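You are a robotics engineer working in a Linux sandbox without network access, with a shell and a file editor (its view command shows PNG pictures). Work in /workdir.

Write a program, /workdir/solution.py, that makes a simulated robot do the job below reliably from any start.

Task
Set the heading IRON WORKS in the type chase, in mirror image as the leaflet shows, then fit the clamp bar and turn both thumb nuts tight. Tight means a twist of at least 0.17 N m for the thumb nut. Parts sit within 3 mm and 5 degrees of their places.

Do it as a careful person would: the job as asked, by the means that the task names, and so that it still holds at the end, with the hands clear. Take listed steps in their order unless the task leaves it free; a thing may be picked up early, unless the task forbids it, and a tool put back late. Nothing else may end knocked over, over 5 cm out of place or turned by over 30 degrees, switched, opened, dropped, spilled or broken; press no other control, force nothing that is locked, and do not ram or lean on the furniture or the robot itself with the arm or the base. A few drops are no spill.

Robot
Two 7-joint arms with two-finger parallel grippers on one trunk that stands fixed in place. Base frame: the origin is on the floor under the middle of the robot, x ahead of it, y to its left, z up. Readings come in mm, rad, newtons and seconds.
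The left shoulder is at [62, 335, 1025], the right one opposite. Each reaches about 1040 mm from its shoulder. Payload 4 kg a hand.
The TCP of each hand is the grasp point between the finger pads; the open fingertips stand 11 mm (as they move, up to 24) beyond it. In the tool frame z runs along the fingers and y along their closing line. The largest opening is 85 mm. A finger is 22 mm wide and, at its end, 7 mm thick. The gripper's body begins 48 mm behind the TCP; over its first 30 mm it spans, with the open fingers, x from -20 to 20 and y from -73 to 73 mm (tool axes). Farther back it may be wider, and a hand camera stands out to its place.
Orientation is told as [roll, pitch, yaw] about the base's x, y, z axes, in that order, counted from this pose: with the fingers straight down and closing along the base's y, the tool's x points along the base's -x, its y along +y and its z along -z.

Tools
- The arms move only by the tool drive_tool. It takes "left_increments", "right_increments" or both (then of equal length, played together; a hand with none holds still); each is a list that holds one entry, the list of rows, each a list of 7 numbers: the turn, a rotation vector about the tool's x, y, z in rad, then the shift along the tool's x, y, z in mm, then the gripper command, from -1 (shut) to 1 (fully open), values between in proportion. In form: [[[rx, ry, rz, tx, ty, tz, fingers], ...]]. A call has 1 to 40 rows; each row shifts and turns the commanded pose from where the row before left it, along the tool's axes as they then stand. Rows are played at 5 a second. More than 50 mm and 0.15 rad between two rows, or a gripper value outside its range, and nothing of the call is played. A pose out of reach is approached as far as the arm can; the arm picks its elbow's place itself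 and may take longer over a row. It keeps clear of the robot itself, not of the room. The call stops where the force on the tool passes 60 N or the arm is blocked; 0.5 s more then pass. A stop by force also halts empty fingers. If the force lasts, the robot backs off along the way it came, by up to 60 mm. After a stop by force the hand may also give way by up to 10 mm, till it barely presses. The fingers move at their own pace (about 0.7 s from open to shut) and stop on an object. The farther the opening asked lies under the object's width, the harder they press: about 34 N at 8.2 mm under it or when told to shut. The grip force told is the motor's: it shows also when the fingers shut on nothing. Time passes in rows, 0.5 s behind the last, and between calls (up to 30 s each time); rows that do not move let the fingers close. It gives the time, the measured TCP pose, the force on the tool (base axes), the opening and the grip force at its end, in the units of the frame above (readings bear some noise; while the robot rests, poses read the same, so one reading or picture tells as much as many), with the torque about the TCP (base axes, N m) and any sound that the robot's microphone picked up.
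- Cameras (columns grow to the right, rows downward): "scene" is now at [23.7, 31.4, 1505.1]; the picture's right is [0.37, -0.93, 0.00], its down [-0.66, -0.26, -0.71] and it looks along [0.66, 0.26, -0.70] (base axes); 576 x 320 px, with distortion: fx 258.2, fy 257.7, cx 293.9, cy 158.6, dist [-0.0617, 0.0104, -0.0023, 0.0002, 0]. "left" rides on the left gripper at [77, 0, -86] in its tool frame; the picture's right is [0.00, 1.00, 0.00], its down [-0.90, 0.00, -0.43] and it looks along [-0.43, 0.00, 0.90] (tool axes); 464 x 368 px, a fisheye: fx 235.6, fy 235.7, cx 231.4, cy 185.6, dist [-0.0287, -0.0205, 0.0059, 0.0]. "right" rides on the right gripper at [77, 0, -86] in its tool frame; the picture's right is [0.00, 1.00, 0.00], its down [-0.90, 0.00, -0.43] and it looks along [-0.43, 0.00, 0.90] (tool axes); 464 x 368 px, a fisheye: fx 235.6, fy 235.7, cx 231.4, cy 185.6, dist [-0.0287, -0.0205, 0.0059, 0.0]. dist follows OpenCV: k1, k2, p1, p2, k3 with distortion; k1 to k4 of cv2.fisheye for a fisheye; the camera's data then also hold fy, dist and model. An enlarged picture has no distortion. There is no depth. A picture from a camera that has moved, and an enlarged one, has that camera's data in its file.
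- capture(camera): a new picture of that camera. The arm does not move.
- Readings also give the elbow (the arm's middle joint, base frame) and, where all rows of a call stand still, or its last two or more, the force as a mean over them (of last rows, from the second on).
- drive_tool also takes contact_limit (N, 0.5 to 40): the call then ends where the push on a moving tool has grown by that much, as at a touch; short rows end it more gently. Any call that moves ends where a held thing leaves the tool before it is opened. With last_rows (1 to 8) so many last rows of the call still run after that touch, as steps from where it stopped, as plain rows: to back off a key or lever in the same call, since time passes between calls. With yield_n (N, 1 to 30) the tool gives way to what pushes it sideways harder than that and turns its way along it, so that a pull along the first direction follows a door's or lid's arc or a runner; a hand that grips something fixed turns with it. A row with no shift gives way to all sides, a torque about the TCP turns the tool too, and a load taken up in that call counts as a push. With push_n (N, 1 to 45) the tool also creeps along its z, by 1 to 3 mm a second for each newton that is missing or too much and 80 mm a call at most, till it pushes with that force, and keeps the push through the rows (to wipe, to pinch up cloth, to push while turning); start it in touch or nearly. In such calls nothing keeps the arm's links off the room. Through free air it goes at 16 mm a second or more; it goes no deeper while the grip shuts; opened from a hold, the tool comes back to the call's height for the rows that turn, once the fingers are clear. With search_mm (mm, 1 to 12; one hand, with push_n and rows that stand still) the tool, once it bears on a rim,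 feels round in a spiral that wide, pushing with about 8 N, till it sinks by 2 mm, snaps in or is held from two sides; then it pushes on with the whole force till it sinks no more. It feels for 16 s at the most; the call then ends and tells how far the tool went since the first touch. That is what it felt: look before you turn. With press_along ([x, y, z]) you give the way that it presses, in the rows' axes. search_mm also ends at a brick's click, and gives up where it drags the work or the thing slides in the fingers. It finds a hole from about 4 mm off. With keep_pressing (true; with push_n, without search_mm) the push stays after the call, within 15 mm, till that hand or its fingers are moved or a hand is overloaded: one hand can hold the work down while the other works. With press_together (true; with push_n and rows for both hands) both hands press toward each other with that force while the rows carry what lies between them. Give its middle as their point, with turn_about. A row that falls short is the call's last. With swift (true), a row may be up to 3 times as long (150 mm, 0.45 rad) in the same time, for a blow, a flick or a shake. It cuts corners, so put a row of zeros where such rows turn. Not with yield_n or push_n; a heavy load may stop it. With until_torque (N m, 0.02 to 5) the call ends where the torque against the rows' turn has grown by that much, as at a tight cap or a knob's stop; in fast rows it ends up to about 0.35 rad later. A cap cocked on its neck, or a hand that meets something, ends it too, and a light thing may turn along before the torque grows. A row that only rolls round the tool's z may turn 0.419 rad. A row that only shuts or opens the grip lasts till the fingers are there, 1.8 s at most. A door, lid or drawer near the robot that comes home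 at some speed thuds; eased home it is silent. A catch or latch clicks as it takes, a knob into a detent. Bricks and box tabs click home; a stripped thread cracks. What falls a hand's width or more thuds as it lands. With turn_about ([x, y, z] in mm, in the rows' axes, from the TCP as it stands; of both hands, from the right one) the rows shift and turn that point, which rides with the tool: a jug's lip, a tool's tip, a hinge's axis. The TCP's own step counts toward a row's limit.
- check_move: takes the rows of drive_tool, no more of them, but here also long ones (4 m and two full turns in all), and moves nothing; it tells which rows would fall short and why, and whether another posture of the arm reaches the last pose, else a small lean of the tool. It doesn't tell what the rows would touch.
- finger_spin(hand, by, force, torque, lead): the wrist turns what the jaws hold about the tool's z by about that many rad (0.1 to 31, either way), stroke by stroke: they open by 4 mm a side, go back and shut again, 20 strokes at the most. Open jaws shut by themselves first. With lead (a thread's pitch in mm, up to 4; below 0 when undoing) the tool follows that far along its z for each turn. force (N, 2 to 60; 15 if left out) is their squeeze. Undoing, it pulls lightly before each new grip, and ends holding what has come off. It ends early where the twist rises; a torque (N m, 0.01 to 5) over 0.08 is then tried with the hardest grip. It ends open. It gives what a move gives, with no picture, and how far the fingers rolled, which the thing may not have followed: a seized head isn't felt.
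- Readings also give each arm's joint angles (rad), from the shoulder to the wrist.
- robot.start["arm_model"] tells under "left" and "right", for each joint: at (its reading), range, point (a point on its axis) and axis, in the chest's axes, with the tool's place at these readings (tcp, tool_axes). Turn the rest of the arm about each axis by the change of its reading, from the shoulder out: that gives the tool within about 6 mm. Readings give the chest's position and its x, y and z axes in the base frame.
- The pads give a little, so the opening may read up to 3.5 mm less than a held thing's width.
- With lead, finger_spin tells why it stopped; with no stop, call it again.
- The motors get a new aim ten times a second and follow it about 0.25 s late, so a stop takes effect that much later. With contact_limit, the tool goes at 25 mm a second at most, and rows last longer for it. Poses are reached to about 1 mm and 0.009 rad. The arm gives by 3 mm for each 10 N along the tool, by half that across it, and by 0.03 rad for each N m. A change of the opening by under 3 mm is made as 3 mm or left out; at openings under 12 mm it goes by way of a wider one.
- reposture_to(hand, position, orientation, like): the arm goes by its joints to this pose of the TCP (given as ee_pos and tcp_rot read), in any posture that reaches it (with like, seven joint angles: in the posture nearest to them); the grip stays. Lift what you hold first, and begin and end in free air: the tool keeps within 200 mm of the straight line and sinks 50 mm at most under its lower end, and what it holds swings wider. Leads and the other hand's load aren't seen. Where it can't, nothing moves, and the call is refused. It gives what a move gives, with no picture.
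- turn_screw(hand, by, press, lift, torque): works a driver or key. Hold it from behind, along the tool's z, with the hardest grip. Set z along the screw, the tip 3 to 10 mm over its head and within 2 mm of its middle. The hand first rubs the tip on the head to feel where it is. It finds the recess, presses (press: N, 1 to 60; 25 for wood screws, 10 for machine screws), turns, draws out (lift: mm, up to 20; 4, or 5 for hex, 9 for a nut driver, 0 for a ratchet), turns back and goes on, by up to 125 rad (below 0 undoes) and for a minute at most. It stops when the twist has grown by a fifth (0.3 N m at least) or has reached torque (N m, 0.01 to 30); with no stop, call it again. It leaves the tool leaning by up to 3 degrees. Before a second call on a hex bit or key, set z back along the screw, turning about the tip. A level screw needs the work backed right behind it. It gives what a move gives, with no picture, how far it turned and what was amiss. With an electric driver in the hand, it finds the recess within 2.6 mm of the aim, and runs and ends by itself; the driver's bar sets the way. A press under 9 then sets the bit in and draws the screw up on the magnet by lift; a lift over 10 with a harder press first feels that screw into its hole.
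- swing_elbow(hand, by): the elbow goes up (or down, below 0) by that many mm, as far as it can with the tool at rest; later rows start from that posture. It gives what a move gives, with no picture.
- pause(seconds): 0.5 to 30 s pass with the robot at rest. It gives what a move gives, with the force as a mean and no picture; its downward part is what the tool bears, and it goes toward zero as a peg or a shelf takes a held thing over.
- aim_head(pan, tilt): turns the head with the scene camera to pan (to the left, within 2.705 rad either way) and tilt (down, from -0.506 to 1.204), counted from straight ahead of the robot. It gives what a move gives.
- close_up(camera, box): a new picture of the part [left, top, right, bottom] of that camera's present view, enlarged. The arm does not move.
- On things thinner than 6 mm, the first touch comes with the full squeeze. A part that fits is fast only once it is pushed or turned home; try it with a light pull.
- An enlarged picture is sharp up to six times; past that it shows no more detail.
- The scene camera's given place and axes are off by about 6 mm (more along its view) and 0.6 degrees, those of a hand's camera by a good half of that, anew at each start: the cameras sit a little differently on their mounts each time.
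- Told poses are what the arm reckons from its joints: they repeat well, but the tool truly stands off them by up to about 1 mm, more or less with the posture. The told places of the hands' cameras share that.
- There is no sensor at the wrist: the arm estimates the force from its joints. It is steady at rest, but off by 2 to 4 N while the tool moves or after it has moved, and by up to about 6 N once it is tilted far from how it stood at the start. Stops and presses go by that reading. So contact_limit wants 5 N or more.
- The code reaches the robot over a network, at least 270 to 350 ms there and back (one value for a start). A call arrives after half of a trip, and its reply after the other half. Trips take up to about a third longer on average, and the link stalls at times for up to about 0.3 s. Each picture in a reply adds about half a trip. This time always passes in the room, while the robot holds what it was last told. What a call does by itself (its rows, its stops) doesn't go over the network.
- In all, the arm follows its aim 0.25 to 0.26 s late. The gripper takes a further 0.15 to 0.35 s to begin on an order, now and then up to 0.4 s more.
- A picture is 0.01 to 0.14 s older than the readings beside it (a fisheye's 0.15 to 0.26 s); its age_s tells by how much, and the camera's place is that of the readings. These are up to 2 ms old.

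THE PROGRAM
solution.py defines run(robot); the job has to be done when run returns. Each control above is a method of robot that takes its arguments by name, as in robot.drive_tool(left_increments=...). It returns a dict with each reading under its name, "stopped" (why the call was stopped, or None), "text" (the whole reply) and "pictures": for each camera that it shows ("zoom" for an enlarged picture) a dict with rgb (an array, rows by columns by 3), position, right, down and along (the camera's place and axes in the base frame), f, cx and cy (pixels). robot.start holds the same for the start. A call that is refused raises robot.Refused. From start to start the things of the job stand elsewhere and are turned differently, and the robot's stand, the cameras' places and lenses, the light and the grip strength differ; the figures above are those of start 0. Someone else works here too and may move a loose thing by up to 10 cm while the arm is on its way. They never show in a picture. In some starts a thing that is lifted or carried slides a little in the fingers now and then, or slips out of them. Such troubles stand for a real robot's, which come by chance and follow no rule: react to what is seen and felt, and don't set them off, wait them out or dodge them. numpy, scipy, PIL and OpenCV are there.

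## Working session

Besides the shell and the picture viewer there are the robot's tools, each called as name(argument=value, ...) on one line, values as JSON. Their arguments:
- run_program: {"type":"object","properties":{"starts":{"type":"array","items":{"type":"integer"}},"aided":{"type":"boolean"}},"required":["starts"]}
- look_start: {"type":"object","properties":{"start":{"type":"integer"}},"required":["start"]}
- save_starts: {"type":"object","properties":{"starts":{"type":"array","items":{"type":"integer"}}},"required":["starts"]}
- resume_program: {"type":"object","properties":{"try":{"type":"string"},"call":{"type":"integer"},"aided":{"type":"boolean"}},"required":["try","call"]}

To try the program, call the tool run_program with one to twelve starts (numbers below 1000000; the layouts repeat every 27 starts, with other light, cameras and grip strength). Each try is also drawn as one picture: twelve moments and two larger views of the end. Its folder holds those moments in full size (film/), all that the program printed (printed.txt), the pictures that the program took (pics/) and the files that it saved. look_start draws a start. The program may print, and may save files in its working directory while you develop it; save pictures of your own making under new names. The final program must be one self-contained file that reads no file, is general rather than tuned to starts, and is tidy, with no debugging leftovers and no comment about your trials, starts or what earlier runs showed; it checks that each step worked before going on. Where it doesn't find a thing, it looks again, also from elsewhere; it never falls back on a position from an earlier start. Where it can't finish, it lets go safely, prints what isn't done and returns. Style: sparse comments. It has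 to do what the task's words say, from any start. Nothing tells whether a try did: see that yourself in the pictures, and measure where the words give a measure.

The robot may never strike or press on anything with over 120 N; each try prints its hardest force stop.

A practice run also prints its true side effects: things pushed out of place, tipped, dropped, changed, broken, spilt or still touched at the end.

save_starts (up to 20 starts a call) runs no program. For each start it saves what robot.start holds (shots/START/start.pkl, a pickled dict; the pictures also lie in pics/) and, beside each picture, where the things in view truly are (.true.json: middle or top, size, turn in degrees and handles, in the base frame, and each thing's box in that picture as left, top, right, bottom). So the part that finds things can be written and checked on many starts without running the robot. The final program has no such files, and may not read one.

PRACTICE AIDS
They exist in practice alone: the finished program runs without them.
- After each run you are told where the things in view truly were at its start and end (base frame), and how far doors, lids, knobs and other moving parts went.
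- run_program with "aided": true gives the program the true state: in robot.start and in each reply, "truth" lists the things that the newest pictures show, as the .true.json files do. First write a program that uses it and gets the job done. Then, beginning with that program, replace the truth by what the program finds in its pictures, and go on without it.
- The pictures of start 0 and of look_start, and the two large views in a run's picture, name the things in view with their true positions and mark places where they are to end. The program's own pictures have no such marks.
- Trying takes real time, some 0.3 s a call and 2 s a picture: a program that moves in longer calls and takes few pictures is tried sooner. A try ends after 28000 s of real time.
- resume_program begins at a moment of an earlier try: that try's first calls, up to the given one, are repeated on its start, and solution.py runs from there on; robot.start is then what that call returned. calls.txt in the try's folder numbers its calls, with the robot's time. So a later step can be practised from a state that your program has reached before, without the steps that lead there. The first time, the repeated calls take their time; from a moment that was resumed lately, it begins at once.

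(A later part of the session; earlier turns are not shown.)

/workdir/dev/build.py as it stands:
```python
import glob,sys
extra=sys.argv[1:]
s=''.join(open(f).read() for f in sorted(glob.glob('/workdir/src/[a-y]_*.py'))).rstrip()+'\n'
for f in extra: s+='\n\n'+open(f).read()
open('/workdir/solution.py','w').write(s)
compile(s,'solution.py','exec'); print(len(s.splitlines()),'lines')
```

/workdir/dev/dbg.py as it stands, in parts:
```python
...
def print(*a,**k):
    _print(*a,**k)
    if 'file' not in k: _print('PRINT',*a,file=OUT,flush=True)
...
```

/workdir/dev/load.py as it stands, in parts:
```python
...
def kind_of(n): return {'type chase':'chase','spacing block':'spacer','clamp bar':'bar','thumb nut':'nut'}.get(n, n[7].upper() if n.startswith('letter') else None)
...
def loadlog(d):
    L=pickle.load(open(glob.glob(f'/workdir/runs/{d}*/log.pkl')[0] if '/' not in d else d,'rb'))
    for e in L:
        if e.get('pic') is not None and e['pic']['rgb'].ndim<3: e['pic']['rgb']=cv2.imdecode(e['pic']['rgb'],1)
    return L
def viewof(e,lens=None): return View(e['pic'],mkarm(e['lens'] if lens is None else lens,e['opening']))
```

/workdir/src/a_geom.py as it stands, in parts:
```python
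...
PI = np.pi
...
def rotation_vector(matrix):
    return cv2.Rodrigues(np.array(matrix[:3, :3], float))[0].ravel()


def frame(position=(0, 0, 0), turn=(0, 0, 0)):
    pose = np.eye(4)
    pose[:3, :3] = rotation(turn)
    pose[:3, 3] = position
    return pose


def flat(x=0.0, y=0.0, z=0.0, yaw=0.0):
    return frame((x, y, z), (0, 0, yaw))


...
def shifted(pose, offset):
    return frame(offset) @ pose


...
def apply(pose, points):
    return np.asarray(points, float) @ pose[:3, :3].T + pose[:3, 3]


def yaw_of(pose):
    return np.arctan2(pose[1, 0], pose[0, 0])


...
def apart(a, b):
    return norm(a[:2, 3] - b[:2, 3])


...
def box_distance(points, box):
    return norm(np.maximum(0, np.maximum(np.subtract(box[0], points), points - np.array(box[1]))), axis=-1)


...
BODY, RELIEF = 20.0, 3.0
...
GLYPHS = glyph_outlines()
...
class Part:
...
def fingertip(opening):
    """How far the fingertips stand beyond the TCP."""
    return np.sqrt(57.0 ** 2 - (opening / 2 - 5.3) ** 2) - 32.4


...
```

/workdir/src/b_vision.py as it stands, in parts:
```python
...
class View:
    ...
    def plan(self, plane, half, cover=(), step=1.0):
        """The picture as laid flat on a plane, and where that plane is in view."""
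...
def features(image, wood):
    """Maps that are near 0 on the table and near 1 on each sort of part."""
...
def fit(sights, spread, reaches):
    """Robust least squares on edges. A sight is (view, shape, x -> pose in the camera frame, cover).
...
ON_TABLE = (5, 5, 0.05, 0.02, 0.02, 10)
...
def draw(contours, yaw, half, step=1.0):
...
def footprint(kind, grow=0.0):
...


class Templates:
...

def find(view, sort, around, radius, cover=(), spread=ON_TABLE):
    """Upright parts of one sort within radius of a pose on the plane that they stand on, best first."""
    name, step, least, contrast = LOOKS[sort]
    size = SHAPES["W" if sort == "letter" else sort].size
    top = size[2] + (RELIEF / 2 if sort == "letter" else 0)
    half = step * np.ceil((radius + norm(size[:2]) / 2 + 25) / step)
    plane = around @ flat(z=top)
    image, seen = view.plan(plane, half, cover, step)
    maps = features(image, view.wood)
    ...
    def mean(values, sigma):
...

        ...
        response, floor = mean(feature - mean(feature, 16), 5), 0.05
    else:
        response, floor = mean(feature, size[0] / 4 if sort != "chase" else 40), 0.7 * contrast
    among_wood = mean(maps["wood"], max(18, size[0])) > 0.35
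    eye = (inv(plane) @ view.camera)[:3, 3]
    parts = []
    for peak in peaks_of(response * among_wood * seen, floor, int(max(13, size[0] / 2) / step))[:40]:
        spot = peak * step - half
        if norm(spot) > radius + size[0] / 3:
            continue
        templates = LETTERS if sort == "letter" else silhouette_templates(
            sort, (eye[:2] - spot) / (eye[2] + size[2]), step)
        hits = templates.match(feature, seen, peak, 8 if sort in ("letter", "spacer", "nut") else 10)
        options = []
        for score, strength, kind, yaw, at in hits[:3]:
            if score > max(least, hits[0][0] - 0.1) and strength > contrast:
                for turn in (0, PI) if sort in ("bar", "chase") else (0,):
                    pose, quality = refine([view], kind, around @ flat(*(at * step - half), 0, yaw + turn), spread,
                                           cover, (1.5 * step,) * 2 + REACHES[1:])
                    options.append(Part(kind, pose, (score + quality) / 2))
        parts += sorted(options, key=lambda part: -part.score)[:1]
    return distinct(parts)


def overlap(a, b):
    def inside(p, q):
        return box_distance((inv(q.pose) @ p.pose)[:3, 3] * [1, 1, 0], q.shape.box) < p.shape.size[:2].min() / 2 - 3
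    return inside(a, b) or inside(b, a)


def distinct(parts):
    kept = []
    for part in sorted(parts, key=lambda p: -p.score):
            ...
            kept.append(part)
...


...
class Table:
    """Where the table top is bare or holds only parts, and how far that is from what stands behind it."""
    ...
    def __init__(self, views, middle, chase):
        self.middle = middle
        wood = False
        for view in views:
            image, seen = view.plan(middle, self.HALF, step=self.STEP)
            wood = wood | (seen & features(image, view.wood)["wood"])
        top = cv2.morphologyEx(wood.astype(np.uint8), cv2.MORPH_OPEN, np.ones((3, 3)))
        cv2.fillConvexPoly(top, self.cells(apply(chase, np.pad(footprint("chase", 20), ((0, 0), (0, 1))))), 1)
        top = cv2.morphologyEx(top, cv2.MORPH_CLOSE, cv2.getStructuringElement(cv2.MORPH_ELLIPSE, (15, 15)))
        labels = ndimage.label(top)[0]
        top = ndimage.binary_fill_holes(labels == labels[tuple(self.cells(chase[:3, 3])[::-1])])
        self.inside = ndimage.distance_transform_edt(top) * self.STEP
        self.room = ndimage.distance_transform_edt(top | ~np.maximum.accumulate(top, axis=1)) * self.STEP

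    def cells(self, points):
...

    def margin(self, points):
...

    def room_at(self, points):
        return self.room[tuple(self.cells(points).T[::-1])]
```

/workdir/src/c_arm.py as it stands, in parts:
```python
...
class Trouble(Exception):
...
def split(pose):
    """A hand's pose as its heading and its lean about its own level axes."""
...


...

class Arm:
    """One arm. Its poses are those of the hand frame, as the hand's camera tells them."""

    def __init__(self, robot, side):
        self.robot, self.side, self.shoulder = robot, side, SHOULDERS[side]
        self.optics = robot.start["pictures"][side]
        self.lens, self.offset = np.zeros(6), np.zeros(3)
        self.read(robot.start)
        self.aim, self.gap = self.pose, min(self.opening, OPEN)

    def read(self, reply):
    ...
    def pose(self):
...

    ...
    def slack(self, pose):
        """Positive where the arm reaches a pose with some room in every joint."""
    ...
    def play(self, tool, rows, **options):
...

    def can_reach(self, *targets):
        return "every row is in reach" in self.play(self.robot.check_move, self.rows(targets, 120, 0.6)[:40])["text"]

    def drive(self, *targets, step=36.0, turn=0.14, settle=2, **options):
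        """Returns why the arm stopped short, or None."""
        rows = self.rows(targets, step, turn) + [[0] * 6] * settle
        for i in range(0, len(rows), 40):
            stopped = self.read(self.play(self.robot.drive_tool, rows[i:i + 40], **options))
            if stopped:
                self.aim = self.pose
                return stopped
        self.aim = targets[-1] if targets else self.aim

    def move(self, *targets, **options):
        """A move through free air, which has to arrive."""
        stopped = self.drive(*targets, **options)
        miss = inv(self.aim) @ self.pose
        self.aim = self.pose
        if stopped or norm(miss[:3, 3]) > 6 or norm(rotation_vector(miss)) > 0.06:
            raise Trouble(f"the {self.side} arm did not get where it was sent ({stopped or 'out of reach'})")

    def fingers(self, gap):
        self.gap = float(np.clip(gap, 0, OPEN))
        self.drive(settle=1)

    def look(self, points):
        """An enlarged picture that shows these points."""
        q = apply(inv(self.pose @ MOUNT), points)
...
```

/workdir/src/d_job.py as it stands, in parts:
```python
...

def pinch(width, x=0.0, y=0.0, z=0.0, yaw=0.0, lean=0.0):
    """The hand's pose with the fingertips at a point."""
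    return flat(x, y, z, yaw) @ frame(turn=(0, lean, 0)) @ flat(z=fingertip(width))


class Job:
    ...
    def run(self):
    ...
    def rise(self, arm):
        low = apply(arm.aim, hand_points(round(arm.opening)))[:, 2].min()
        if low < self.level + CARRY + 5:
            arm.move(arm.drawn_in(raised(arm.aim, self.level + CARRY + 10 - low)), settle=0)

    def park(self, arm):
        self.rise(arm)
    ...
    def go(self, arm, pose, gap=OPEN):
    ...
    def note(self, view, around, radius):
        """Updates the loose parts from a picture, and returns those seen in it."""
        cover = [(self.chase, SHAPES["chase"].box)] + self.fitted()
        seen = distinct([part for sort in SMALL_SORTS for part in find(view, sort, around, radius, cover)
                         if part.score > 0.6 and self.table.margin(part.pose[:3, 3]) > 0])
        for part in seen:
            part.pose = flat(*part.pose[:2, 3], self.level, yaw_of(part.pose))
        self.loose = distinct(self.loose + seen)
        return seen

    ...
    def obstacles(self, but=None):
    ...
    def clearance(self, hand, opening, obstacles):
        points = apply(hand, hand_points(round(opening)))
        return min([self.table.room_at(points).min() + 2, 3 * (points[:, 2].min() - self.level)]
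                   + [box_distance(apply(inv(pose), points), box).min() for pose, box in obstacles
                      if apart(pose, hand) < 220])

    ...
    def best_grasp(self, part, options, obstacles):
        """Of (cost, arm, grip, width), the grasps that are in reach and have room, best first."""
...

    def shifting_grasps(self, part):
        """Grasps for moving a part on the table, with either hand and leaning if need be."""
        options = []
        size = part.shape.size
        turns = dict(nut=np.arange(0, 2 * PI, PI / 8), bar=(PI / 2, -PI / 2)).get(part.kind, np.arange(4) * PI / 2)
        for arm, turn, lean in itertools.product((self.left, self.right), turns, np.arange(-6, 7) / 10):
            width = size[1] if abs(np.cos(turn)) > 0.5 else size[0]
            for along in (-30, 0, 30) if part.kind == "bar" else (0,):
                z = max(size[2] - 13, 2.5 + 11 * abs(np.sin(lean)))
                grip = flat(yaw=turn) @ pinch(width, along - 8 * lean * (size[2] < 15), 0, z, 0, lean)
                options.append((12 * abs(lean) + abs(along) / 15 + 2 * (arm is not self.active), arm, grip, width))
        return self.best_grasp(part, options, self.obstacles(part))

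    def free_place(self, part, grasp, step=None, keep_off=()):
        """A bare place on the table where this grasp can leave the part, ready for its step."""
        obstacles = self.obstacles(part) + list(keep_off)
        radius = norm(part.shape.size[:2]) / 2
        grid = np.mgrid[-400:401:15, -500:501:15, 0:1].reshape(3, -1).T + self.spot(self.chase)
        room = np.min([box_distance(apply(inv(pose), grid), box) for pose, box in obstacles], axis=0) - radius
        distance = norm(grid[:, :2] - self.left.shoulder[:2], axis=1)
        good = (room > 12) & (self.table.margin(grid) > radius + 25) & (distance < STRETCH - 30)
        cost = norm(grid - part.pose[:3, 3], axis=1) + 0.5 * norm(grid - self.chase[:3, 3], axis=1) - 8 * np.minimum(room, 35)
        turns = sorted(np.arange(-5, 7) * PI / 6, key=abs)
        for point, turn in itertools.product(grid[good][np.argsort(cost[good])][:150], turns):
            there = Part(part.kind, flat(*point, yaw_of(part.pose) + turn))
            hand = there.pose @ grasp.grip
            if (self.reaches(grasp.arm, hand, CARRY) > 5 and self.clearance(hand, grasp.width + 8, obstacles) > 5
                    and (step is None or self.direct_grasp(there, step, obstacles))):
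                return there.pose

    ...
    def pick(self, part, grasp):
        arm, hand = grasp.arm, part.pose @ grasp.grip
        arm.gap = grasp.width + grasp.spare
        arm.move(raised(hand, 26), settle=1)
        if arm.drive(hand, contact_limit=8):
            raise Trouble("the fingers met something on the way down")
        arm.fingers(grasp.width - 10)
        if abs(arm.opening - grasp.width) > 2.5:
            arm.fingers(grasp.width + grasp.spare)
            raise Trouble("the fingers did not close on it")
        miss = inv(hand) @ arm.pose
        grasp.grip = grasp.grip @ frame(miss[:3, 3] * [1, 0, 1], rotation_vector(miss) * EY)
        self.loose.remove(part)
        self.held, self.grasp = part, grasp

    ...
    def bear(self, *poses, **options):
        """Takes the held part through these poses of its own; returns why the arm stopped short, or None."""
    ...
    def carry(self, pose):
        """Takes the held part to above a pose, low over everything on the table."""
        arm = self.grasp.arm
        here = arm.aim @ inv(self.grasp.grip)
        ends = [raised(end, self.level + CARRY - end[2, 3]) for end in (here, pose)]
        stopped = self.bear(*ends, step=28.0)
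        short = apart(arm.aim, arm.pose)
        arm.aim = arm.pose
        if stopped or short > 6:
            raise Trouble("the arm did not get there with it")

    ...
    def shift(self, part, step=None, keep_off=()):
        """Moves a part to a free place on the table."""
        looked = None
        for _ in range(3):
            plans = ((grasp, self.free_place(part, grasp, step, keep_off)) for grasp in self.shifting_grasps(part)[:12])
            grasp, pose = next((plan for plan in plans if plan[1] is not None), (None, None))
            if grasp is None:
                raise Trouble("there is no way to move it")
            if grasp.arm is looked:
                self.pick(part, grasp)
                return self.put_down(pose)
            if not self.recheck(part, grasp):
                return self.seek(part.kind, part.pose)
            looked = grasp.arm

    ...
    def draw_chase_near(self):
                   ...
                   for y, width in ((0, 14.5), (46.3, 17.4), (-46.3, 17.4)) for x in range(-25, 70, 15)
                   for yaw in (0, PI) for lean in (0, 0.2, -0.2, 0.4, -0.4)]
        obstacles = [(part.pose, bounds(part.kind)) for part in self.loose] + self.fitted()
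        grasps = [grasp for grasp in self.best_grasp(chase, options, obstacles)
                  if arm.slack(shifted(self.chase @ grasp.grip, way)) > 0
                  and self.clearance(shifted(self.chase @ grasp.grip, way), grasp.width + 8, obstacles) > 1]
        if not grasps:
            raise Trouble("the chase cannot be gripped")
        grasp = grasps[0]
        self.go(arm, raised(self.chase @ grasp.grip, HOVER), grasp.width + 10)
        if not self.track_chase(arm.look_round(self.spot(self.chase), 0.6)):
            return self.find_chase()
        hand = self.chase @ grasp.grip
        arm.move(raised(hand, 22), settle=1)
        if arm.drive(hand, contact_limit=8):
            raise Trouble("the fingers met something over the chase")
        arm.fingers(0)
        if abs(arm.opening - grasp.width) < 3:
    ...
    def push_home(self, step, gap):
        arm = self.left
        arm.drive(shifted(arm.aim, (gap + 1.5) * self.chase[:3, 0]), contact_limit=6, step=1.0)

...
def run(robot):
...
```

```bash
cd /workdir; python - <<'EOF'
s=open('src/b_vision.py').read()
s=s.replace('''        parts += sorted(options, key=lambda part: -part.score)[:1]
    return distinct(parts)
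''','''        parts += sorted(options, key=lambda part: -part.score)[:1]
    return distinct([part for part in parts if sort != "letter" or inked(view, part)])


def inked(view, part):
    """Tells a letter on a light face from a shadow of much the same shape."""
    image, _ = view.plan(part.pose @ flat(z=BODY + 2), 20)
    ink = features(image, view.wood)["ink"]
    glyph = draw(GLYPHS[part.kind], 0, 20)
    face = ink[(draw([footprint(part.kind, -0.5)], 0, 20) > 0.5) & (cv2.dilate(glyph, np.ones((3, 3))) < 0.3)].mean()
    return face < (0.03 if part.kind == "I" else 0.3) and ink[glyph > 0.9].mean() > face + 0.45
''')
old=s[s.index("        wood = False\n"):s.index("        self.inside =")]
new='''        wood = False
        for view in views:
            image, seen = view.plan(middle, self.HALF, step=self.STEP)
            maps = features(image, view.wood)
            wood = wood | (seen & maps["wood"] & (maps["cold"] < 0.3))
        top = cv2.morphologyEx(wood.astype(np.uint8), cv2.MORPH_OPEN, np.ones((3, 3)))
        cv2.fillConvexPoly(top, self.cells(apply(chase, np.pad(footprint("chase", 8), ((0, 0), (0, 1))))), 1)
        labels = ndimage.label(top)[0]
        top = (labels == labels[tuple(self.cells(chase[:3, 3])[::-1])]).astype(np.uint8)
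        top = ndimage.binary_fill_holes(cv2.morphologyEx(top, cv2.MORPH_CLOSE, np.ones((13, 13))))
'''
s=s.replace(old,new)
s=s.replace("        if norm(spot) > radius + size[0] / 3:\n","        if norm(spot) > radius + size[0] / 3 or (table and not table.margin(apply(around, (*spot, 0)))):\n")
s=s.replace("def find(view, sort, around, radius, cover=(), spread=ON_TABLE):","def find(view, sort, around, radius, cover=(), table=None, spread=ON_TABLE):")
open('src/b_vision.py','w').write(s)
s=open('src/d_job.py').read()
s=s.replace('''find(view, sort, around, radius, cover)
                         if part.score > 0.6 and self.table.margin(part.pose[:3, 3]) > 0])''','''find(view, sort, around, radius, cover, self.table)
                         if part.score > 0.6])''')
open('src/d_job.py','w').write(s)
EOF
python dev/build.py dev/dbg.py
```

```text
1380 lines
```

run_program(starts=[3], aided=true)

```text
start 3: the program ran to its end; ended at 201 s after 99 calls; force stops 0; side effects: none; picture: runs/011_start3/film.png
truly, at the start (base frame, mm): type chase middle [720.0, 246.0, 755.0], turned -90.0 degrees; spacing block middle [625.0, 349.0, 749.0], turned 125.0 degrees; letter i block middle [715.0, 402.0, 752.0], turned 106.0 degrees; letter r block middle [679.0, 447.0, 752.0], turned 83.0 degrees; letter o block middle [556.0, -5.0, 752.0], turned 124.0 degrees; letter n block middle [677.0, 611.0, 752.0], turned -66.0 degrees; spacing block middle [818.0, 415.0, 749.0], turned -98.0 degrees; letter w block middle [821.0, 231.0, 752.0], turned 66.0 degrees; letter o block middle [552.0, 317.0, 752.0], turned 20.0 degrees; letter r block middle [564.0, 375.0, 752.0], turned 111.0 degrees; letter k block middle [746.0, 101.0, 752.0], turned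 61.0 degrees; letter s block middle [754.0, 455.0, 752.0], turned -6.0 degrees; clamp bar middle [662.0, -6.0, 745.0], turned 152.0 degrees; thumb nut middle [637.0, 100.0, 746.0], turned 39.0 degrees; thumb nut middle [671.0, -183.0, 746.0], turned -166.0 degrees; letter e block middle [690.0, 560.0, 752.0], turned -90.0 degrees
truly, at the end (base frame, mm): type chase middle [720.0, 246.0, 755.0], turned -90.0 degrees; spacing block middle [743.0, 170.0, 759.0], turned 90.0 degrees; letter i block middle [742.0, 186.0, 762.0], turned 90.0 degrees; letter r block middle [743.0, 203.0, 762.0], turned -90.0 degrees; letter o block middle [743.0, 228.0, 762.0], turned -90.0 degrees; letter n block middle [742.0, 255.0, 762.0], turned -90.0 degrees; spacing block middle [818.0, 415.0, 749.0], turned -98.0 degrees; letter w block middle [821.0, 231.0, 752.0], turned 66.0 degrees; letter o block middle [552.0, 317.0, 752.0], turned 20.0 degrees; letter r block middle [564.0, 375.0, 752.0], turned 111.0 degrees; letter k block middle [746.0, 101.0, 752.0], turned 61.0 degrees; letter s block middle [754.0, 455.0, 752.0], turned -6.0 degrees; clamp bar middle [662.0, -6.0, 745.0], turned 152.0 degrees; thumb nut middle [637.0, 100.0, 746.0], turned 39.0 degrees; thumb nut middle [671.0, -183.0, 746.0], turned -166.0 degrees; chalk pack middle [670.0, -515.0, 750.0], turned 0.0 degrees
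spacer in line 1: there is no way to move it
spacer in line 1: there is no way to move it
spacer in line 1: there is no way to move it
spacer in line 1: there is no way to move it
spacer in line 1: there is no way to move it
spacer in line 1: there is no way to move it
spacer in line 1: there is no way to move it
spacer in line 1: there is no way to move it
spacer in line 1: there is no way to move it
spacer in line 1: there is no way to move it
Stopped: gave up on the spacer in line 1
```

```bash
cd /workdir; grep "SURVEY\|REPORT\|real\|push_home\|fit_block" runs/011_start3/trace.txt | cut -c1-420 | head -50; cat > /tmp/q.py <<'EOF'
import sys; sys.path.insert(0,'dev')
from load import *
L=loadlog('011_start3'); e=L[-1]
V=[viewof(x,e['lens']) for x in L[:5]]
T=Table(V,flat(690,220,e['level']),e['chase'])
im=np.zeros((351,351,3),np.uint8)
for v in V:
    i,s=v.plan(T.middle,700,step=4.); im[s]=i[s][...,::-1]
im=cv2.resize(im,None,fx=2,fy=2); r=cv2.resize(T.room,None,fx=2,fy=2); im[(r>1)&(r<4)]=(0,0,255); r=cv2.resize(T.inside,None,fx=2,fy=2); im[(r>1)&(r<3)]=(0,255,0)
H=[cv2.resize((255*(x['pic']['rgb']/255)**.7).astype(np.uint8)[...,::-1],(351,351)) for x in L if x['held']][::2][:4]
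cv2.imwrite('v.png',np.hstack([im[:,200:550],np.vstack([np.hstack(H[:2]),np.hstack(H[2:])])]))
EOF
python /tmp/q.py
```

```text
SURVEY level 740.25 lens [-0.91  2.17  2.44  0.01  0.52 -0.25] [('spacer', 817, 413, 0.93), ('spacer', 625, 348, 0.91), ('S', 752, 455, 0.9), ('I', 714, 402, 0.86), ('O', 554, -4, 0.85), ('K', 744, 100, 0.84), ('E', 689, 560, 0.82), ('W', 820, 229, 0.82), ('nut', 636, 100, 0.8), ('R', 678, 446, 0.8), ('nut', 669, -182, 0.8), ('R', 564, 375, 0.79), ('bar', 664, -7, 0.77), ('N', 678, 610, 0.74), ('M', 770, 559, 0.67), 
28 fit_block l t 73.0 [742.9, 173.7, 810.2] F [1.8, -0.1, -0.3] op 30.0 q7 -1.7 
29 fit_block l t 74.4 [742.1, 174.4, 798.2] F [2.5, -0.6, 1.3] op 30.0 q7 -1.7 
30 fit_block l t 76.2 [742.2, 174.7, 786.6] F [2.3, 1.3, 2.2] op 30.0 q7 -1.7 
31 push_home<fit_block l t 78.5 [742.8, 170.1, 786.3] F [2.0, 0.2, -1.3] op 30.0 q7 -1.7 
32 fingers<release<fit_block l t 80.0 [742.8, 170.1, 786.4] F [2.0, 0.1, -1.3] op 34.0 q7 -1.7 
33 fit_block l t 81.5 [742.7, 170.5, 821.2] F [3.0, 1.1, -2.2] op 34.0 q7 -1.7 
34 pic 13 fit_block
REPORT spacer in line 1 [-0.2   0.18  0.03] 0.1 q 0.74
47 fit_block l t 108.4 [742.9, 197.3, 810.6] F [2.9, -1.2, -0.9] op 30.0 q7 -1.6 
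48 fit_block l t 109.7 [742.2, 195.5, 798.4] F [3.6, -0.4, 0.9] op 30.0 q7 -1.6 
49 fit_block l t 111.5 [742.3, 197.1, 787.1] F [2.6, -1.2, -0.4] op 30.0 q7 -1.6 
50 push_home<fit_block l t 113.8 [742.0, 193.7, 786.9] F [0.9, 2.9, -0.7] op 30.0 q7 -1.6 
51 fingers<release<fit_block l t 115.7 [742.5, 192.7, 788.0] F [2.7, -0.1, -1.1] op 34.0 q7 -1.6 
52 fit_block l t 117.2 [742.0, 192.9, 822.9] F [3.3, 1.5, -0.1] op 34.0 q7 -1.6 
53 pic 19 fit_block
REPORT I in line 1 [ 0.38 -0.16 -0.  ] -0.0 q 0.61
62 fit_block l t 135.1 [742.8, 207.9, 811.0] F [2.5, -0.9, -1.0] op 30.0 q7 1.3 
63 fit_block l t 136.4 [741.9, 207.5, 798.9] F [3.0, 0.7, 0.4] op 30.0 q7 1.3 
64 fit_block l t 138.1 [742.9, 208.0, 786.4] F [1.9, -0.8, 0.2] op 30.0 q7 1.3 
65 push_home<fit_block l t 140.4 [743.0, 203.9, 786.5] F [0.0, 0.2, -0.7] op 30.0 q7 1.3 
66 fingers<release<fit_block l t 142.3 [743.0, 203.9, 786.6] F [0.4, 1.1, -0.7] op 34.0 q7 1.3 
67 fit_block l t 143.7 [743.2, 203.3, 822.3] F [2.2, -0.2, -0.3] op 34.0 q7 1.3 
68 pic 23 fit_block
REPORT R in line 1 [ 0.86  0.25 -0.01] -0.5 q 0.6
77 fit_block l t 161.2 [742.6, 232.6, 810.2] F [1.3, -0.4, 0.0] op 30.0 q7 -1.6 
78 fit_block l t 162.5 [741.8, 231.8, 798.3] F [4.1, 0.4, 0.7] op 30.0 q7 -1.6 
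79 fit_block l t 164.3 [742.8, 233.0, 786.9] F [2.3, 0.8, 0.4] op 30.0 q7 -1.5 
80 push_home<fit_block l t 166.6 [742.6, 228.4, 786.9] F [1.1, 1.0, -0.9] op 30.0 q7 -1.6 
81 fingers<release<fit_block l t 168.1 [742.4, 228.4, 786.7] F [2.8, 0.9, -1.6] op 34.0 q7 -1.6 
82 fit_block l t 169.6 [743.1, 228.5, 822.0] F [1.4, -0.4, -2.0] op 34.0 q7 -1.6 
83 pic 27 fit_block
REPORT O in line 1 [ 0.14  0.07 -0.01] -0.2 q 0.66
92 fit_block l t 187.0 [743.0, 259.9, 810.3] F [1.7, 0.6, -2.1] op 30.0 q7 -1.5 
93 fit_block l t 188.3 [742.3, 258.9, 799.2] F [1.8, -0.8, 0.2] op 30.0 q7 -1.5 
94 fit_block l t 190.1 [742.4, 259.2, 786.3] F [2.7, 0.4, -0.5] op 30.0 q7 -1.5 
95 push_home<fit_block l t 192.4 [742.2, 255.4, 786.3] F [1.4, 1.8, -0.9] op 30.0 q7 -1.5 
96 fingers<release<fit_block l t 194.1 [742.3, 254.8, 786.2] F [3.1, -1.0, 0.4] op 34.0 q7 -1.5 
97 fit_block l t 195.7 [741.8, 254.6, 821.5] F [3.2, 0.9, -0.3] op 34.0 q7 -1.5 
98 pic 31 fit_block
REPORT N in line 1 [ 0.35 -0.26 -0.01] -0.7 q 0.72
real 218 cpu 16
```

View /workdir/v.png

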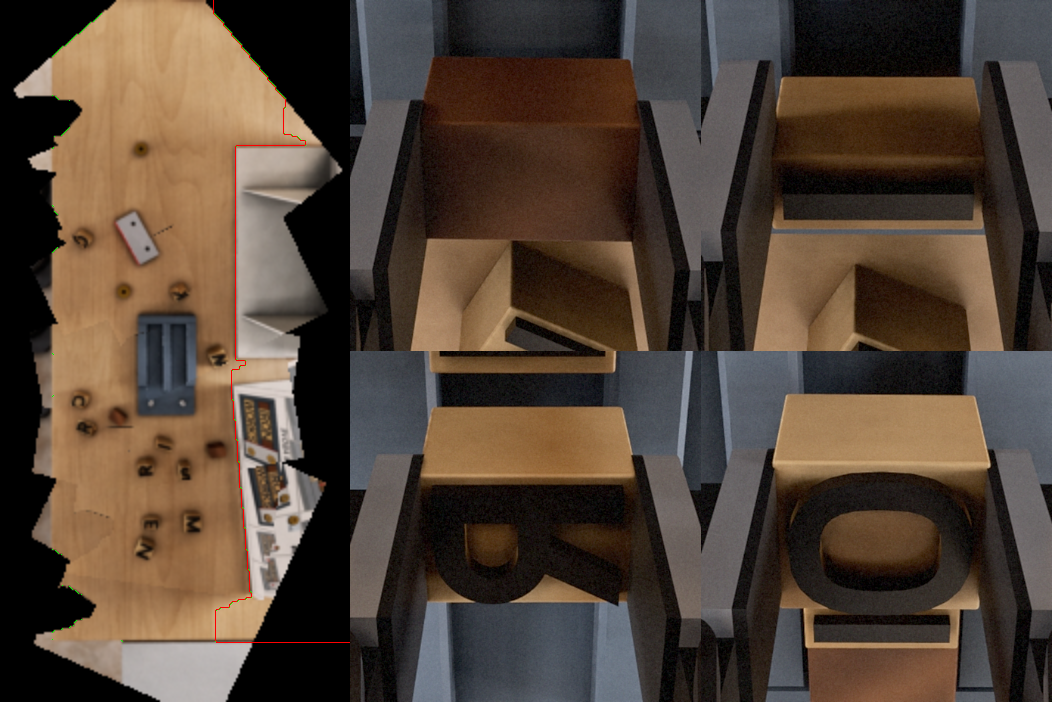

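```bash
cd /workdir; python - <<'EOF'
s=open('src/b_vision.py').read()
s=s.replace('''        self.room = ndimage.distance_transform_edt(top | ~np.maximum.accumulate(top, axis=1)) * self.STEP
''','''        behind = ~top & np.maximum.accumulate(top, axis=1)
        self.room = (ndimage.distance_transform_edt(~behind) - ndimage.distance_transform_edt(behind)) * self.STEP
''')
s=s.replace('''        return self.room[tuple(self.cells(points).T[::-1])]''','''        """Leaflet stands recede from their feet, so there is a little more room higher up."""
        return self.room[tuple(self.cells(points).T[::-1])] + np.minimum(0.25 * (points[:, 2] - self.middle[2, 3]), 25)''')
open('src/b_vision.py','w').write(s)
s=open('src/c_arm.py').read()
old=s[s.index("    def drive(self"):s.index("    def fingers(self")]
new='''    def drive(self, *targets, step=36.0, turn=0.14, settle=2, **options):
        """Returns why the arm stopped short, or None."""
        rows = self.rows(targets, step, turn) + [[0] * 6] * settle
        for i in range(0, len(rows), 40):
            stopped = self.read(self.play(self.robot.drive_tool, rows[i:i + 40], **options))
            if stopped:
                self.aim = along(self.aim, targets[0], self.pose) if "row's line" in stopped else self.pose
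                return stopped
        self.aim = targets[-1] if targets else self.aim

    def arrived(self):
        """After a move through free air: evens out the aim with the reading, and tells whether they agree."""
        miss = inv(self.aim) @ self.pose
        shift, turn = miss[:3, 3], rotation_vector(miss)
        self.aim = self.aim @ frame(0.25 * shift, 0.25 * turn) if norm(shift) < 3 and norm(turn) < 0.03 else self.pose
        return norm(shift) < 8 and norm(turn) < 0.08

    def move(self, *targets, **options):
        """A move through free air, which has to arrive."""
        stopped = self.drive(*targets, **options)
        if stopped or not self.arrived():
            raise Trouble(f"the {self.side} arm did not get where it was sent ({stopped or 'out of reach'})")

'''
s=s.replace(old,new)
s=s.replace('''class Arm:
''','''def along(start, end, pose):
    """The pose on the straight way from start to end that is nearest to a pose."""
    way = end[:3, 3] - start[:3, 3]
    return shifted(end, way * (way @ (pose[:3, 3] - end[:3, 3])) / (way @ way + 1e-9))


class Arm:
''')
old=s[s.index("    def can_reach"):s.index("    def drive(self")]
s=s.replace(old,'')
open('src/c_arm.py','w').write(s)
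s=open('src/d_job.py').read()
s=s.replace('''        stopped = self.bear(*ends, step=28.0)
        short = apart(arm.aim, arm.pose)
        arm.aim = arm.pose
        if stopped or short > 6:
''','''        if self.bear(*ends, step=28.0) or not arm.arrived():
''')
s=s.replace('''settle=1)
        arm.aim = arm.pose
''','''settle=1)
        arm.arrived()
''').replace('''settle=0)
        arm.aim = arm.pose
''','''settle=0)
''').replace("(gap + 1.5) * self.chase","(gap + 4) * self.chase")
s=s.replace("self.table.room_at(points).min() + 2,","self.table.room_at(points).min(),")
open('src/d_job.py','w').write(s)
EOF
cat > dev/plan.py <<'EOF'
import sys; sys.path.insert(0,'dev')
from load import *
def layout(n):
    T={}
    for f in glob.glob(f'/workdir/shots/{n}/**/*.true.json',recursive=True):
        t=json.load(open(f)); t=t.get('things',t) if isinstance(t,dict) else t
        for q in t: T[(q['name'],round(q['centre'][0]),round(q['centre'][1]))]=q
    P=[Part(kind_of(t['name']),flat(*t['centre'][:2],740,np.radians(t['yaw']))) for t in T.values() if kind_of(t['name'])]
    for k,x in (('E',690),('M',770)):
        if not any(p.kind==k for p in P): P.append(Part(k,flat(x,560,740,-PI/2)))
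    return P
class FJob(Job):
    def __init__(s,n,rng=None):
        st=pickle.load(open(f'/workdir/shots/{n}/start.pkl','rb')); Job.__init__(s,types.SimpleNamespace(start=st))
        P=layout(n); s.chase=[p for p in P if p.kind=='chase'][0].pose; s.loose=[p for p in P if p.kind!='chase']; s.level=740.; s.ev=[]; s.c0=s.chase.copy()
        t=Table.__new__(Table); t.middle=flat(690,220,740); Y,X=np.mgrid[-700:701:4,-700:701:4]; X=X+690; Y=Y+220
        xb=max(858,max([p.pose[0,3] for p in s.loose if p.pose[1,3]>237])+38)
        top=(X>485)&(Y<790)&~((X>xb)&(Y>250))&~((X>868)&(Y>-184)&(Y<=250))&(X<1000)
        t.inside=ndimage.distance_transform_edt(top)*4; b=~top&np.maximum.accumulate(top,axis=1); t.room=(ndimage.distance_transform_edt(~b)-ndimage.distance_transform_edt(b))*4; s.table=t; s.active=s.left
        if rng is not None:
            for p in s.loose:
                if p.kind in 'EM' or rng.random()>.3: continue
                for _ in range(20):
                    a=rng.uniform(0,2*PI); q=flat(*(p.pose[:2,3]+rng.uniform(30,100)*np.array([np.cos(a),np.sin(a)])),740,rng.uniform(-PI,PI)); r=norm(p.shape.size[:2])/2
                    if t.margin(q[:3,3])>r+10 and all(box_distance(apply(inv(o),q[:3,3]),b)>r+8 for o,b in s.obstacles(p)): p.pose=q; break
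    def recheck(s,part,g): s.active=g.arm; return True
    def pick(s,part,g): s.loose.remove(part); s.held,s.grasp=part,g
    def put_down(s,pose):
        l=split(s.grasp.grip)[1][1]; s.ev.append(f'{s.held.kind[:3]}{s.grasp.arm.side[0].upper()}{l:.1f}'); s.held.pose=pose; s.loose.append(s.held); s.held=None
    def drag_chase(s,g,way): s.chase=shifted(s.chase,way); s.ev.append(f'CH{norm(way):.0f}')
    def seek(s,*a): raise Trouble('seek')
    def carry(s,pose): assert s.left.slack(pose@s.grasp.grip)>-1,'bad grip'
    def line_up(s,step): pass
    def fit_block(s,step): s.held=None
    fit_bar=fit_nut=fit_block
    def attempt(s,step): s.fit(step)
    def survey(s): pass
if __name__=='__main__':
    seed=int(sys.argv[1]); N=[int(a) for a in sys.argv[2:]] or range(27)
    for n in N:
        j=FJob(n,np.random.default_rng(seed*100+n) if seed else None); t=time.time()
        try: j.run(); r='ok'
        except Trouble as e: st=j.steps[len(j.done)]; r=f'FAIL {st.name}: {e} {[(*p.pose[:2,3].round(),round(np.degrees(yaw_of(p.pose)))) for p in j.loose if p.kind==st.kind]}'.replace('np.float64','')
        if r!='ok' or not seed: print(n,r,' '.join(j.ev),round(time.time()-t,1))
EOF
python - <<'EOF'
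s=open('/workdir/src/d_job.py').read()
s=s.replace('''        grasp = grasps[0]
        self.go(arm,''','''        self.drag_chase(grasps[0], way)

    def drag_chase(self, grasp, way):
        arm = grasp.arm
        self.go(arm,''')
open('/workdir/src/d_job.py','w').write(s)
EOF
python dev/plan.py 0
```

```text
0 ok IL0.2 spaR0.0 WL-0.4 OR0.0 RL0.5 1.0
1 ok OL-0.3 OL0.1 SL0.2 barL0.0 nutR0.0 1.1
2 ok OR0.1 OL0.1 KL0.3 0.7
3 ok spaL0.4 WL0.4 KL0.1 nutR0.0 1.0
4 FAIL S in line 2: there is no way to move it [((770.0), (512.0), -164)] NL-0.2 WL0.3 OL0.5 0.5
5 FAIL thumb nut 2: seek [] CH14 spaL0.4 OR0.0 0.7
6 ok IL0.3 spaL0.4 RL0.3 barR0.0 0.8
7 ok OL0.0 SL0.0 CH34 RL0.2 2.5
8 ok CH26 WR0.1 SL0.1 nutL0.2 1.7
9 ok NL0.2 WL-0.2 OL0.1 barR0.0 0.7
10 ok spaL0.0 IL0.0 CH58 spaL0.0 WL0.2 barR0.0 nutR0.0 4.1
11 ok IL0.4 spaL0.2 WR0.2 OL0.1 nutR0.0 1.4
12 ok CH42 WR0.0 OR0.0 RL0.0 SL0.2 barL0.3 nutR0.4 1.5
13 ok CH18 KR0.2 SL0.5 barL-0.2 1.0
14 ok WL0.0 CH34 spaL0.2 barR0.0 nutL0.2 2.7
15 ok CH10 OL0.2 KL-0.3 nutL0.1 1.4
16 ok RL0.4 nutL0.1 0.7
17 ok CH54 NL0.1 spaL0.4 OL0.2 barR-0.2 1.2
18 ok IL0.0 OR0.0 OL0.1 KL-0.1 nutL-0.4 nutR0.1 1.8
19 ok barR0.3 nutR0.2 1.0
20 ok KL0.0 CH42 spaL0.3 spaL0.3 WL0.3 barR0.0 2.2
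21 ok NL0.4 WR0.0 OL0.1 nutL0.2 1.3
22 ok NL0.1 WL0.5 OL-0.2 KL0.3 0.8
23 ok CH22 spaL-0.1 barR0.0 nutL0.1 1.9
24 ok spaL0.4 KL0.4 barR0.0 nutR0.0 1.1
25 ok IL0.0 CH66 WL0.2 OR0.1 KL0.0 barR0.0 2.5
26 ok CH38 spaL0.2 IL0.2 spaL0.0 nutL0.3 1.9
```

```bash
cd /workdir; python - <<'EOF'
s=open('src/d_job.py').read()
s=s.replace('''def pinch(width, x=0.0, y=0.0, z=0.0, yaw=0.0, lean=0.0):
    """The hand's pose with the fingertips at a point."""
    return flat(x, y, z, yaw) @ frame(turn=(0, lean, 0)) @ flat(z=fingertip(width))''','''def pinch(width, x=0.0, y=0.0, z=0.0, yaw=0.0, lean=0.0):
    """The hand's pose with the fingertips at a point, leaning about their closing line."""
    return flat(x, y, z, yaw) @ frame(turn=(0, lean, 0)) @ flat(z=fingertip(width))''')
old=s[s.index("    def shifting_grasps"):s.index("    def free_place")]
new='''    def shifting_grasps(self, part):
        """Grasps for moving a part on the table, with either hand and leaning if need be."""
        size = part.shape.size
        turns = dict(nut=np.arange(0, 2 * PI, PI / 8), bar=(PI / 2, -PI / 2)).get(part.kind, np.arange(4) * PI / 2)
        offsets = (-30, 0, 30) if part.kind == "bar" else (0,)
        for rolls in ((0.0,), (0.1, -0.1)):
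            options = []
            for arm, turn, lean, roll, offset in itertools.product(
                    (self.left, self.right), turns, np.arange(-6, 7) / 10, rolls, offsets):
                width = size[1] if abs(np.cos(turn)) > 0.5 else size[0]
                z = max(size[2] - 13, 2.5 + 11 * abs(np.sin(lean)) + width * abs(roll) / 2)
                grip = frame(turn=(0, 0, turn)) @ frame(turn=(roll, 0, 0)) @ pinch(
                    width, offset - 8 * lean * (size[2] < 15), 0, z, 0, lean)
                options.append((12 * abs(lean) + abs(offset) / 15 + 2 * (arm is not self.active), arm, grip, width))
            yield from self.best_grasp(part, options, self.obstacles(part))[:12]

'''
s=s.replace(old,new).replace("self.shifting_grasps(part)[:12])","self.shifting_grasps(part))")
open('src/d_job.py','w').write(s)
EOF
python dev/plan.py 0 4; python dev/build.py dev/dbg.py
```

```text
4 ok NL-0.2 WL0.3 OL0.5 SL0.0 barR0.0 nutL0.1 1.5
1392 lines
```

run_program(starts=[3,12,16], aided=true)

```text
start 3: the program ran to its end; ended at 457 s after 233 calls; force stops 0; side effects: none; picture: runs/012_start3/film.png
truly, at the start (base frame, mm): type chase middle [720.0, 246.0, 755.0], turned -90.0 degrees; spacing block middle [625.0, 349.0, 749.0], turned 125.0 degrees; letter i block middle [715.0, 402.0, 752.0], turned 106.0 degrees; letter r block middle [679.0, 447.0, 752.0], turned 83.0 degrees; letter o block middle [556.0, -5.0, 752.0], turned 124.0 degrees; letter n block middle [677.0, 611.0, 752.0], turned -66.0 degrees; spacing block middle [818.0, 415.0, 749.0], turned -98.0 degrees; letter w block middle [821.0, 231.0, 752.0], turned 66.0 degrees; letter o block middle [552.0, 317.0, 752.0], turned 20.0 degrees;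 letter r block middle [564.0, 375.0, 752.0], turned 111.0 degrees; letter k block middle [746.0, 101.0, 752.0], turned 61.0 degrees; letter s block middle [754.0, 455.0, 752.0], turned -6.0 degrees; clamp bar middle [662.0, -6.0, 745.0], turned 152.0 degrees; thumb nut middle [637.0, 100.0, 746.0], turned 39.0 degrees; thumb nut middle [671.0, -183.0, 746.0], turned -166.0 degrees; letter e block middle [690.0, 560.0, 752.0], turned -90.0 degrees
truly, at the end (base frame, mm): type chase middle [724.0, 265.0, 755.0], turned -94.0 degrees; spacing block middle [741.0, 188.0, 759.0], turned 86.0 degrees; letter i block middle [743.0, 205.0, 762.0], turned 86.0 degrees; letter r block middle [744.0, 223.0, 762.0], turned -94.0 degrees; letter o block middle [745.0, 247.0, 762.0], turned -94.0 degrees; letter n block middle [747.0, 274.0, 762.0], turned -94.0 degrees; spacing block middle [749.0, 297.0, 759.0], turned -94.0 degrees; letter w block middle [699.0, 228.0, 762.0], turned -94.0 degrees; letter o block middle [701.0, 259.0, 762.0], turned 86.0 degrees; letter r block middle [703.0, 283.0, 762.0], turned -94.0 degrees; letter k block middle [704.0, 306.0, 762.0], turned -94.0 degrees; letter s block middle [706.0, 327.0, 762.0], turned 86.0 degrees; clamp bar middle [726.0, 144.0, 755.0], turned -94.0 degrees; thumb nut middle [637.0, 100.0, 746.0], turned 39.0 degrees; thumb nut middle [671.0, -183.0, 746.0], turned -166.0 degrees; chalk pack middle [670.0, -515.0, 750.0], turned 0.0 degrees
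spacer in line 1: the fingers did not close on it
clamp bar: it slipped out of the fingers
clamp bar: there is no way to move it
clamp bar: there is no way to move it
clamp bar: there is no way to move it
clamp bar: there is no way to move it
clamp bar: there is no way to move it
clamp bar: there is no way to move it
clamp bar: there is no way to move it
clamp bar: there is no way to move it
clamp bar: there is no way to move it
Stopped: gave up on the clamp bar

start 12: the program ran to its end; ended at 1146 s after 377 calls; force stops 0; side effects: none; picture: runs/012_start12/film.png
truly, at the start (base frame, mm): type chase middle [725.0, 237.0, 755.0], turned -21.0 degrees; spacing block middle [634.0, 23.0, 749.0], turned -2.0 degrees; letter i block middle [549.0, 367.0, 752.0], turned 163.0 degrees; letter r block middle [572.0, 196.0, 752.0], turned 147.0 degrees; letter o block middle [685.0, -183.0, 752.0], turned -105.0 degrees; letter n block middle [707.0, 422.0, 752.0], turned -161.0 degrees; spacing block middle [724.0, 367.0, 749.0], turned 178.0 degrees; letter w block middle [619.0, -138.0, 752.0], turned 174.0 degrees; letter o block middle [512.0, 230.0, 752.0], turned -130.0 degrees; letter r block middle [701.0, 79.0, 752.0], turned -162.0 degrees; letter k block middle [581.0, -5.0, 752.0], turned -24.0 degrees; letter s block middle [734.0, 641.0, 752.0], turned 166.0 degrees; clamp bar middle [726.0, -58.0, 745.0], turned 33.0 degrees; thumb nut middle [642.0, 112.0, 746.0], turned 149.0 degrees; thumb nut middle [813.0, -103.0, 746.0], turned 143.0 degrees; letter e block middle [690.0, 560.0, 752.0], turned -90.0 degrees
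truly, at the end (base frame, mm): type chase middle [694.0, 248.0, 755.0], turned -21.0 degrees; spacing block middle [671.0, 281.0, 759.0], turned -21.0 degrees; letter i block middle [758.0, 247.0, 762.0], turned 159.0 degrees; letter r block middle [698.0, 222.0, 762.0], turned -21.0 degrees; letter o block middle [720.0, 214.0, 762.0], turned -21.0 degrees; letter n block middle [694.0, 272.0, 762.0], turned 159.0 degrees; spacing block middle [773.0, 242.0, 759.0], turned 159.0 degrees; letter w block middle [749.0, 202.0, 762.0], turned -21.0 degrees; letter o block middle [719.0, 262.0, 762.0], turned 159.0 degrees; letter r block middle [741.0, 254.0, 762.0], turned -21.0 degrees; letter k block middle [676.0, 230.0, 762.0], turned -21.0 degrees; letter s block middle [656.0, 238.0, 762.0], turned 159.0 degrees; clamp bar middle [632.0, 271.0, 755.0], turned -21.0 degrees; thumb nut middle [635.0, 302.0, 766.0], turned 151.0 degrees; thumb nut middle [614.0, 246.0, 766.0], turned 141.0 degrees; chalk pack middle [670.0, -515.0, 750.0], turned 0.0 degrees
clamp bar: it did not go over the studs
thumb nut 2: it could not be picked up

start 16: the program ran to its end; ended at 335 s after 166 calls; force stops 0; side effects: none; picture: runs/012_start16/film.png
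truly, at the start (base frame, mm): type chase middle [691.0, 238.0, 755.0], turned -97.0 degrees; spacing block middle [551.0, -27.0, 749.0], turned 157.0 degrees; letter i block middle [627.0, 546.0, 752.0], turned -137.0 degrees; letter r block middle [813.0, 311.0, 752.0], turned 97.0 degrees; letter o block middle [556.0, 127.0, 752.0], turned -84.0 degrees; letter n block middle [604.0, 466.0, 752.0], turned 151.0 degrees; spacing block middle [733.0, 484.0, 749.0], turned -158.0 degrees; letter w block middle [572.0, 226.0, 752.0], turned 107.0 degrees; letter o block middle [669.0, 394.0, 752.0], turned -22.0 degrees; letter r block middle [760.0, 397.0, 752.0], turned -32.0 degrees; letter k block middle [583.0, 295.0, 752.0], turned 28.0 degrees; letter s block middle [536.0, 475.0, 752.0], turned -15.0 degrees; clamp bar middle [580.0, -152.0, 745.0], turned 167.0 degrees; thumb nut middle [633.0, 89.0, 746.0], turned -20.0 degrees; thumb nut middle [694.0, -33.0, 746.0], turned -128.0 degrees; letter e block middle [690.0, 560.0, 752.0], turned -90.0 degrees
truly, at the end (base frame, mm): type chase middle [691.0, 238.0, 755.0], turned -97.0 degrees; spacing block middle [725.0, -1.0, 749.0], turned -102.0 degrees; letter i block middle [627.0, 546.0, 752.0], turned -137.0 degrees; letter r block middle [813.0, 311.0, 752.0], turned 97.0 degrees; letter o block middle [556.0, 127.0, 752.0], turned -84.0 degrees; letter n block middle [604.0, 466.0, 752.0], turned 151.0 degrees; spacing block middle [699.0, 82.0, 749.0], turned -97.0 degrees; letter w block middle [572.0, 226.0, 752.0], turned 107.0 degrees; letter o block middle [669.0, 394.0, 752.0], turned -22.0 degrees; letter r block middle [760.0, 397.0, 752.0], turned -32.0 degrees; letter k block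 middle [583.0, 295.0, 752.0], turned 28.0 degrees; letter s block middle [536.0, 475.0, 752.0], turned -15.0 degrees; clamp bar middle [580.0, -152.0, 745.0], turned 167.0 degrees; thumb nut middle [633.0, 89.0, 746.0], turned -20.0 degrees; thumb nut middle [694.0, -33.0, 746.0], turned -128.0 degrees; chalk pack middle [670.0, -515.0, 750.0], turned 0.0 degrees
spacer in line 1: the chase was not where it had been
spacer in line 1: the chase was not where it had been
spacer in line 1: the chase was not where it had been
spacer in line 1: the chase was not where it had been
spacer in line 1: the chase was not where it had been
spacer in line 1: the chase was not where it had been
spacer in line 1: the chase was not where it had been
spacer in line 1: the fingers did not close on it
spacer in line 1: the chase was not where it had been
spacer in line 1: the chase was not where it had been
Stopped: gave up on the spacer in line 1
```

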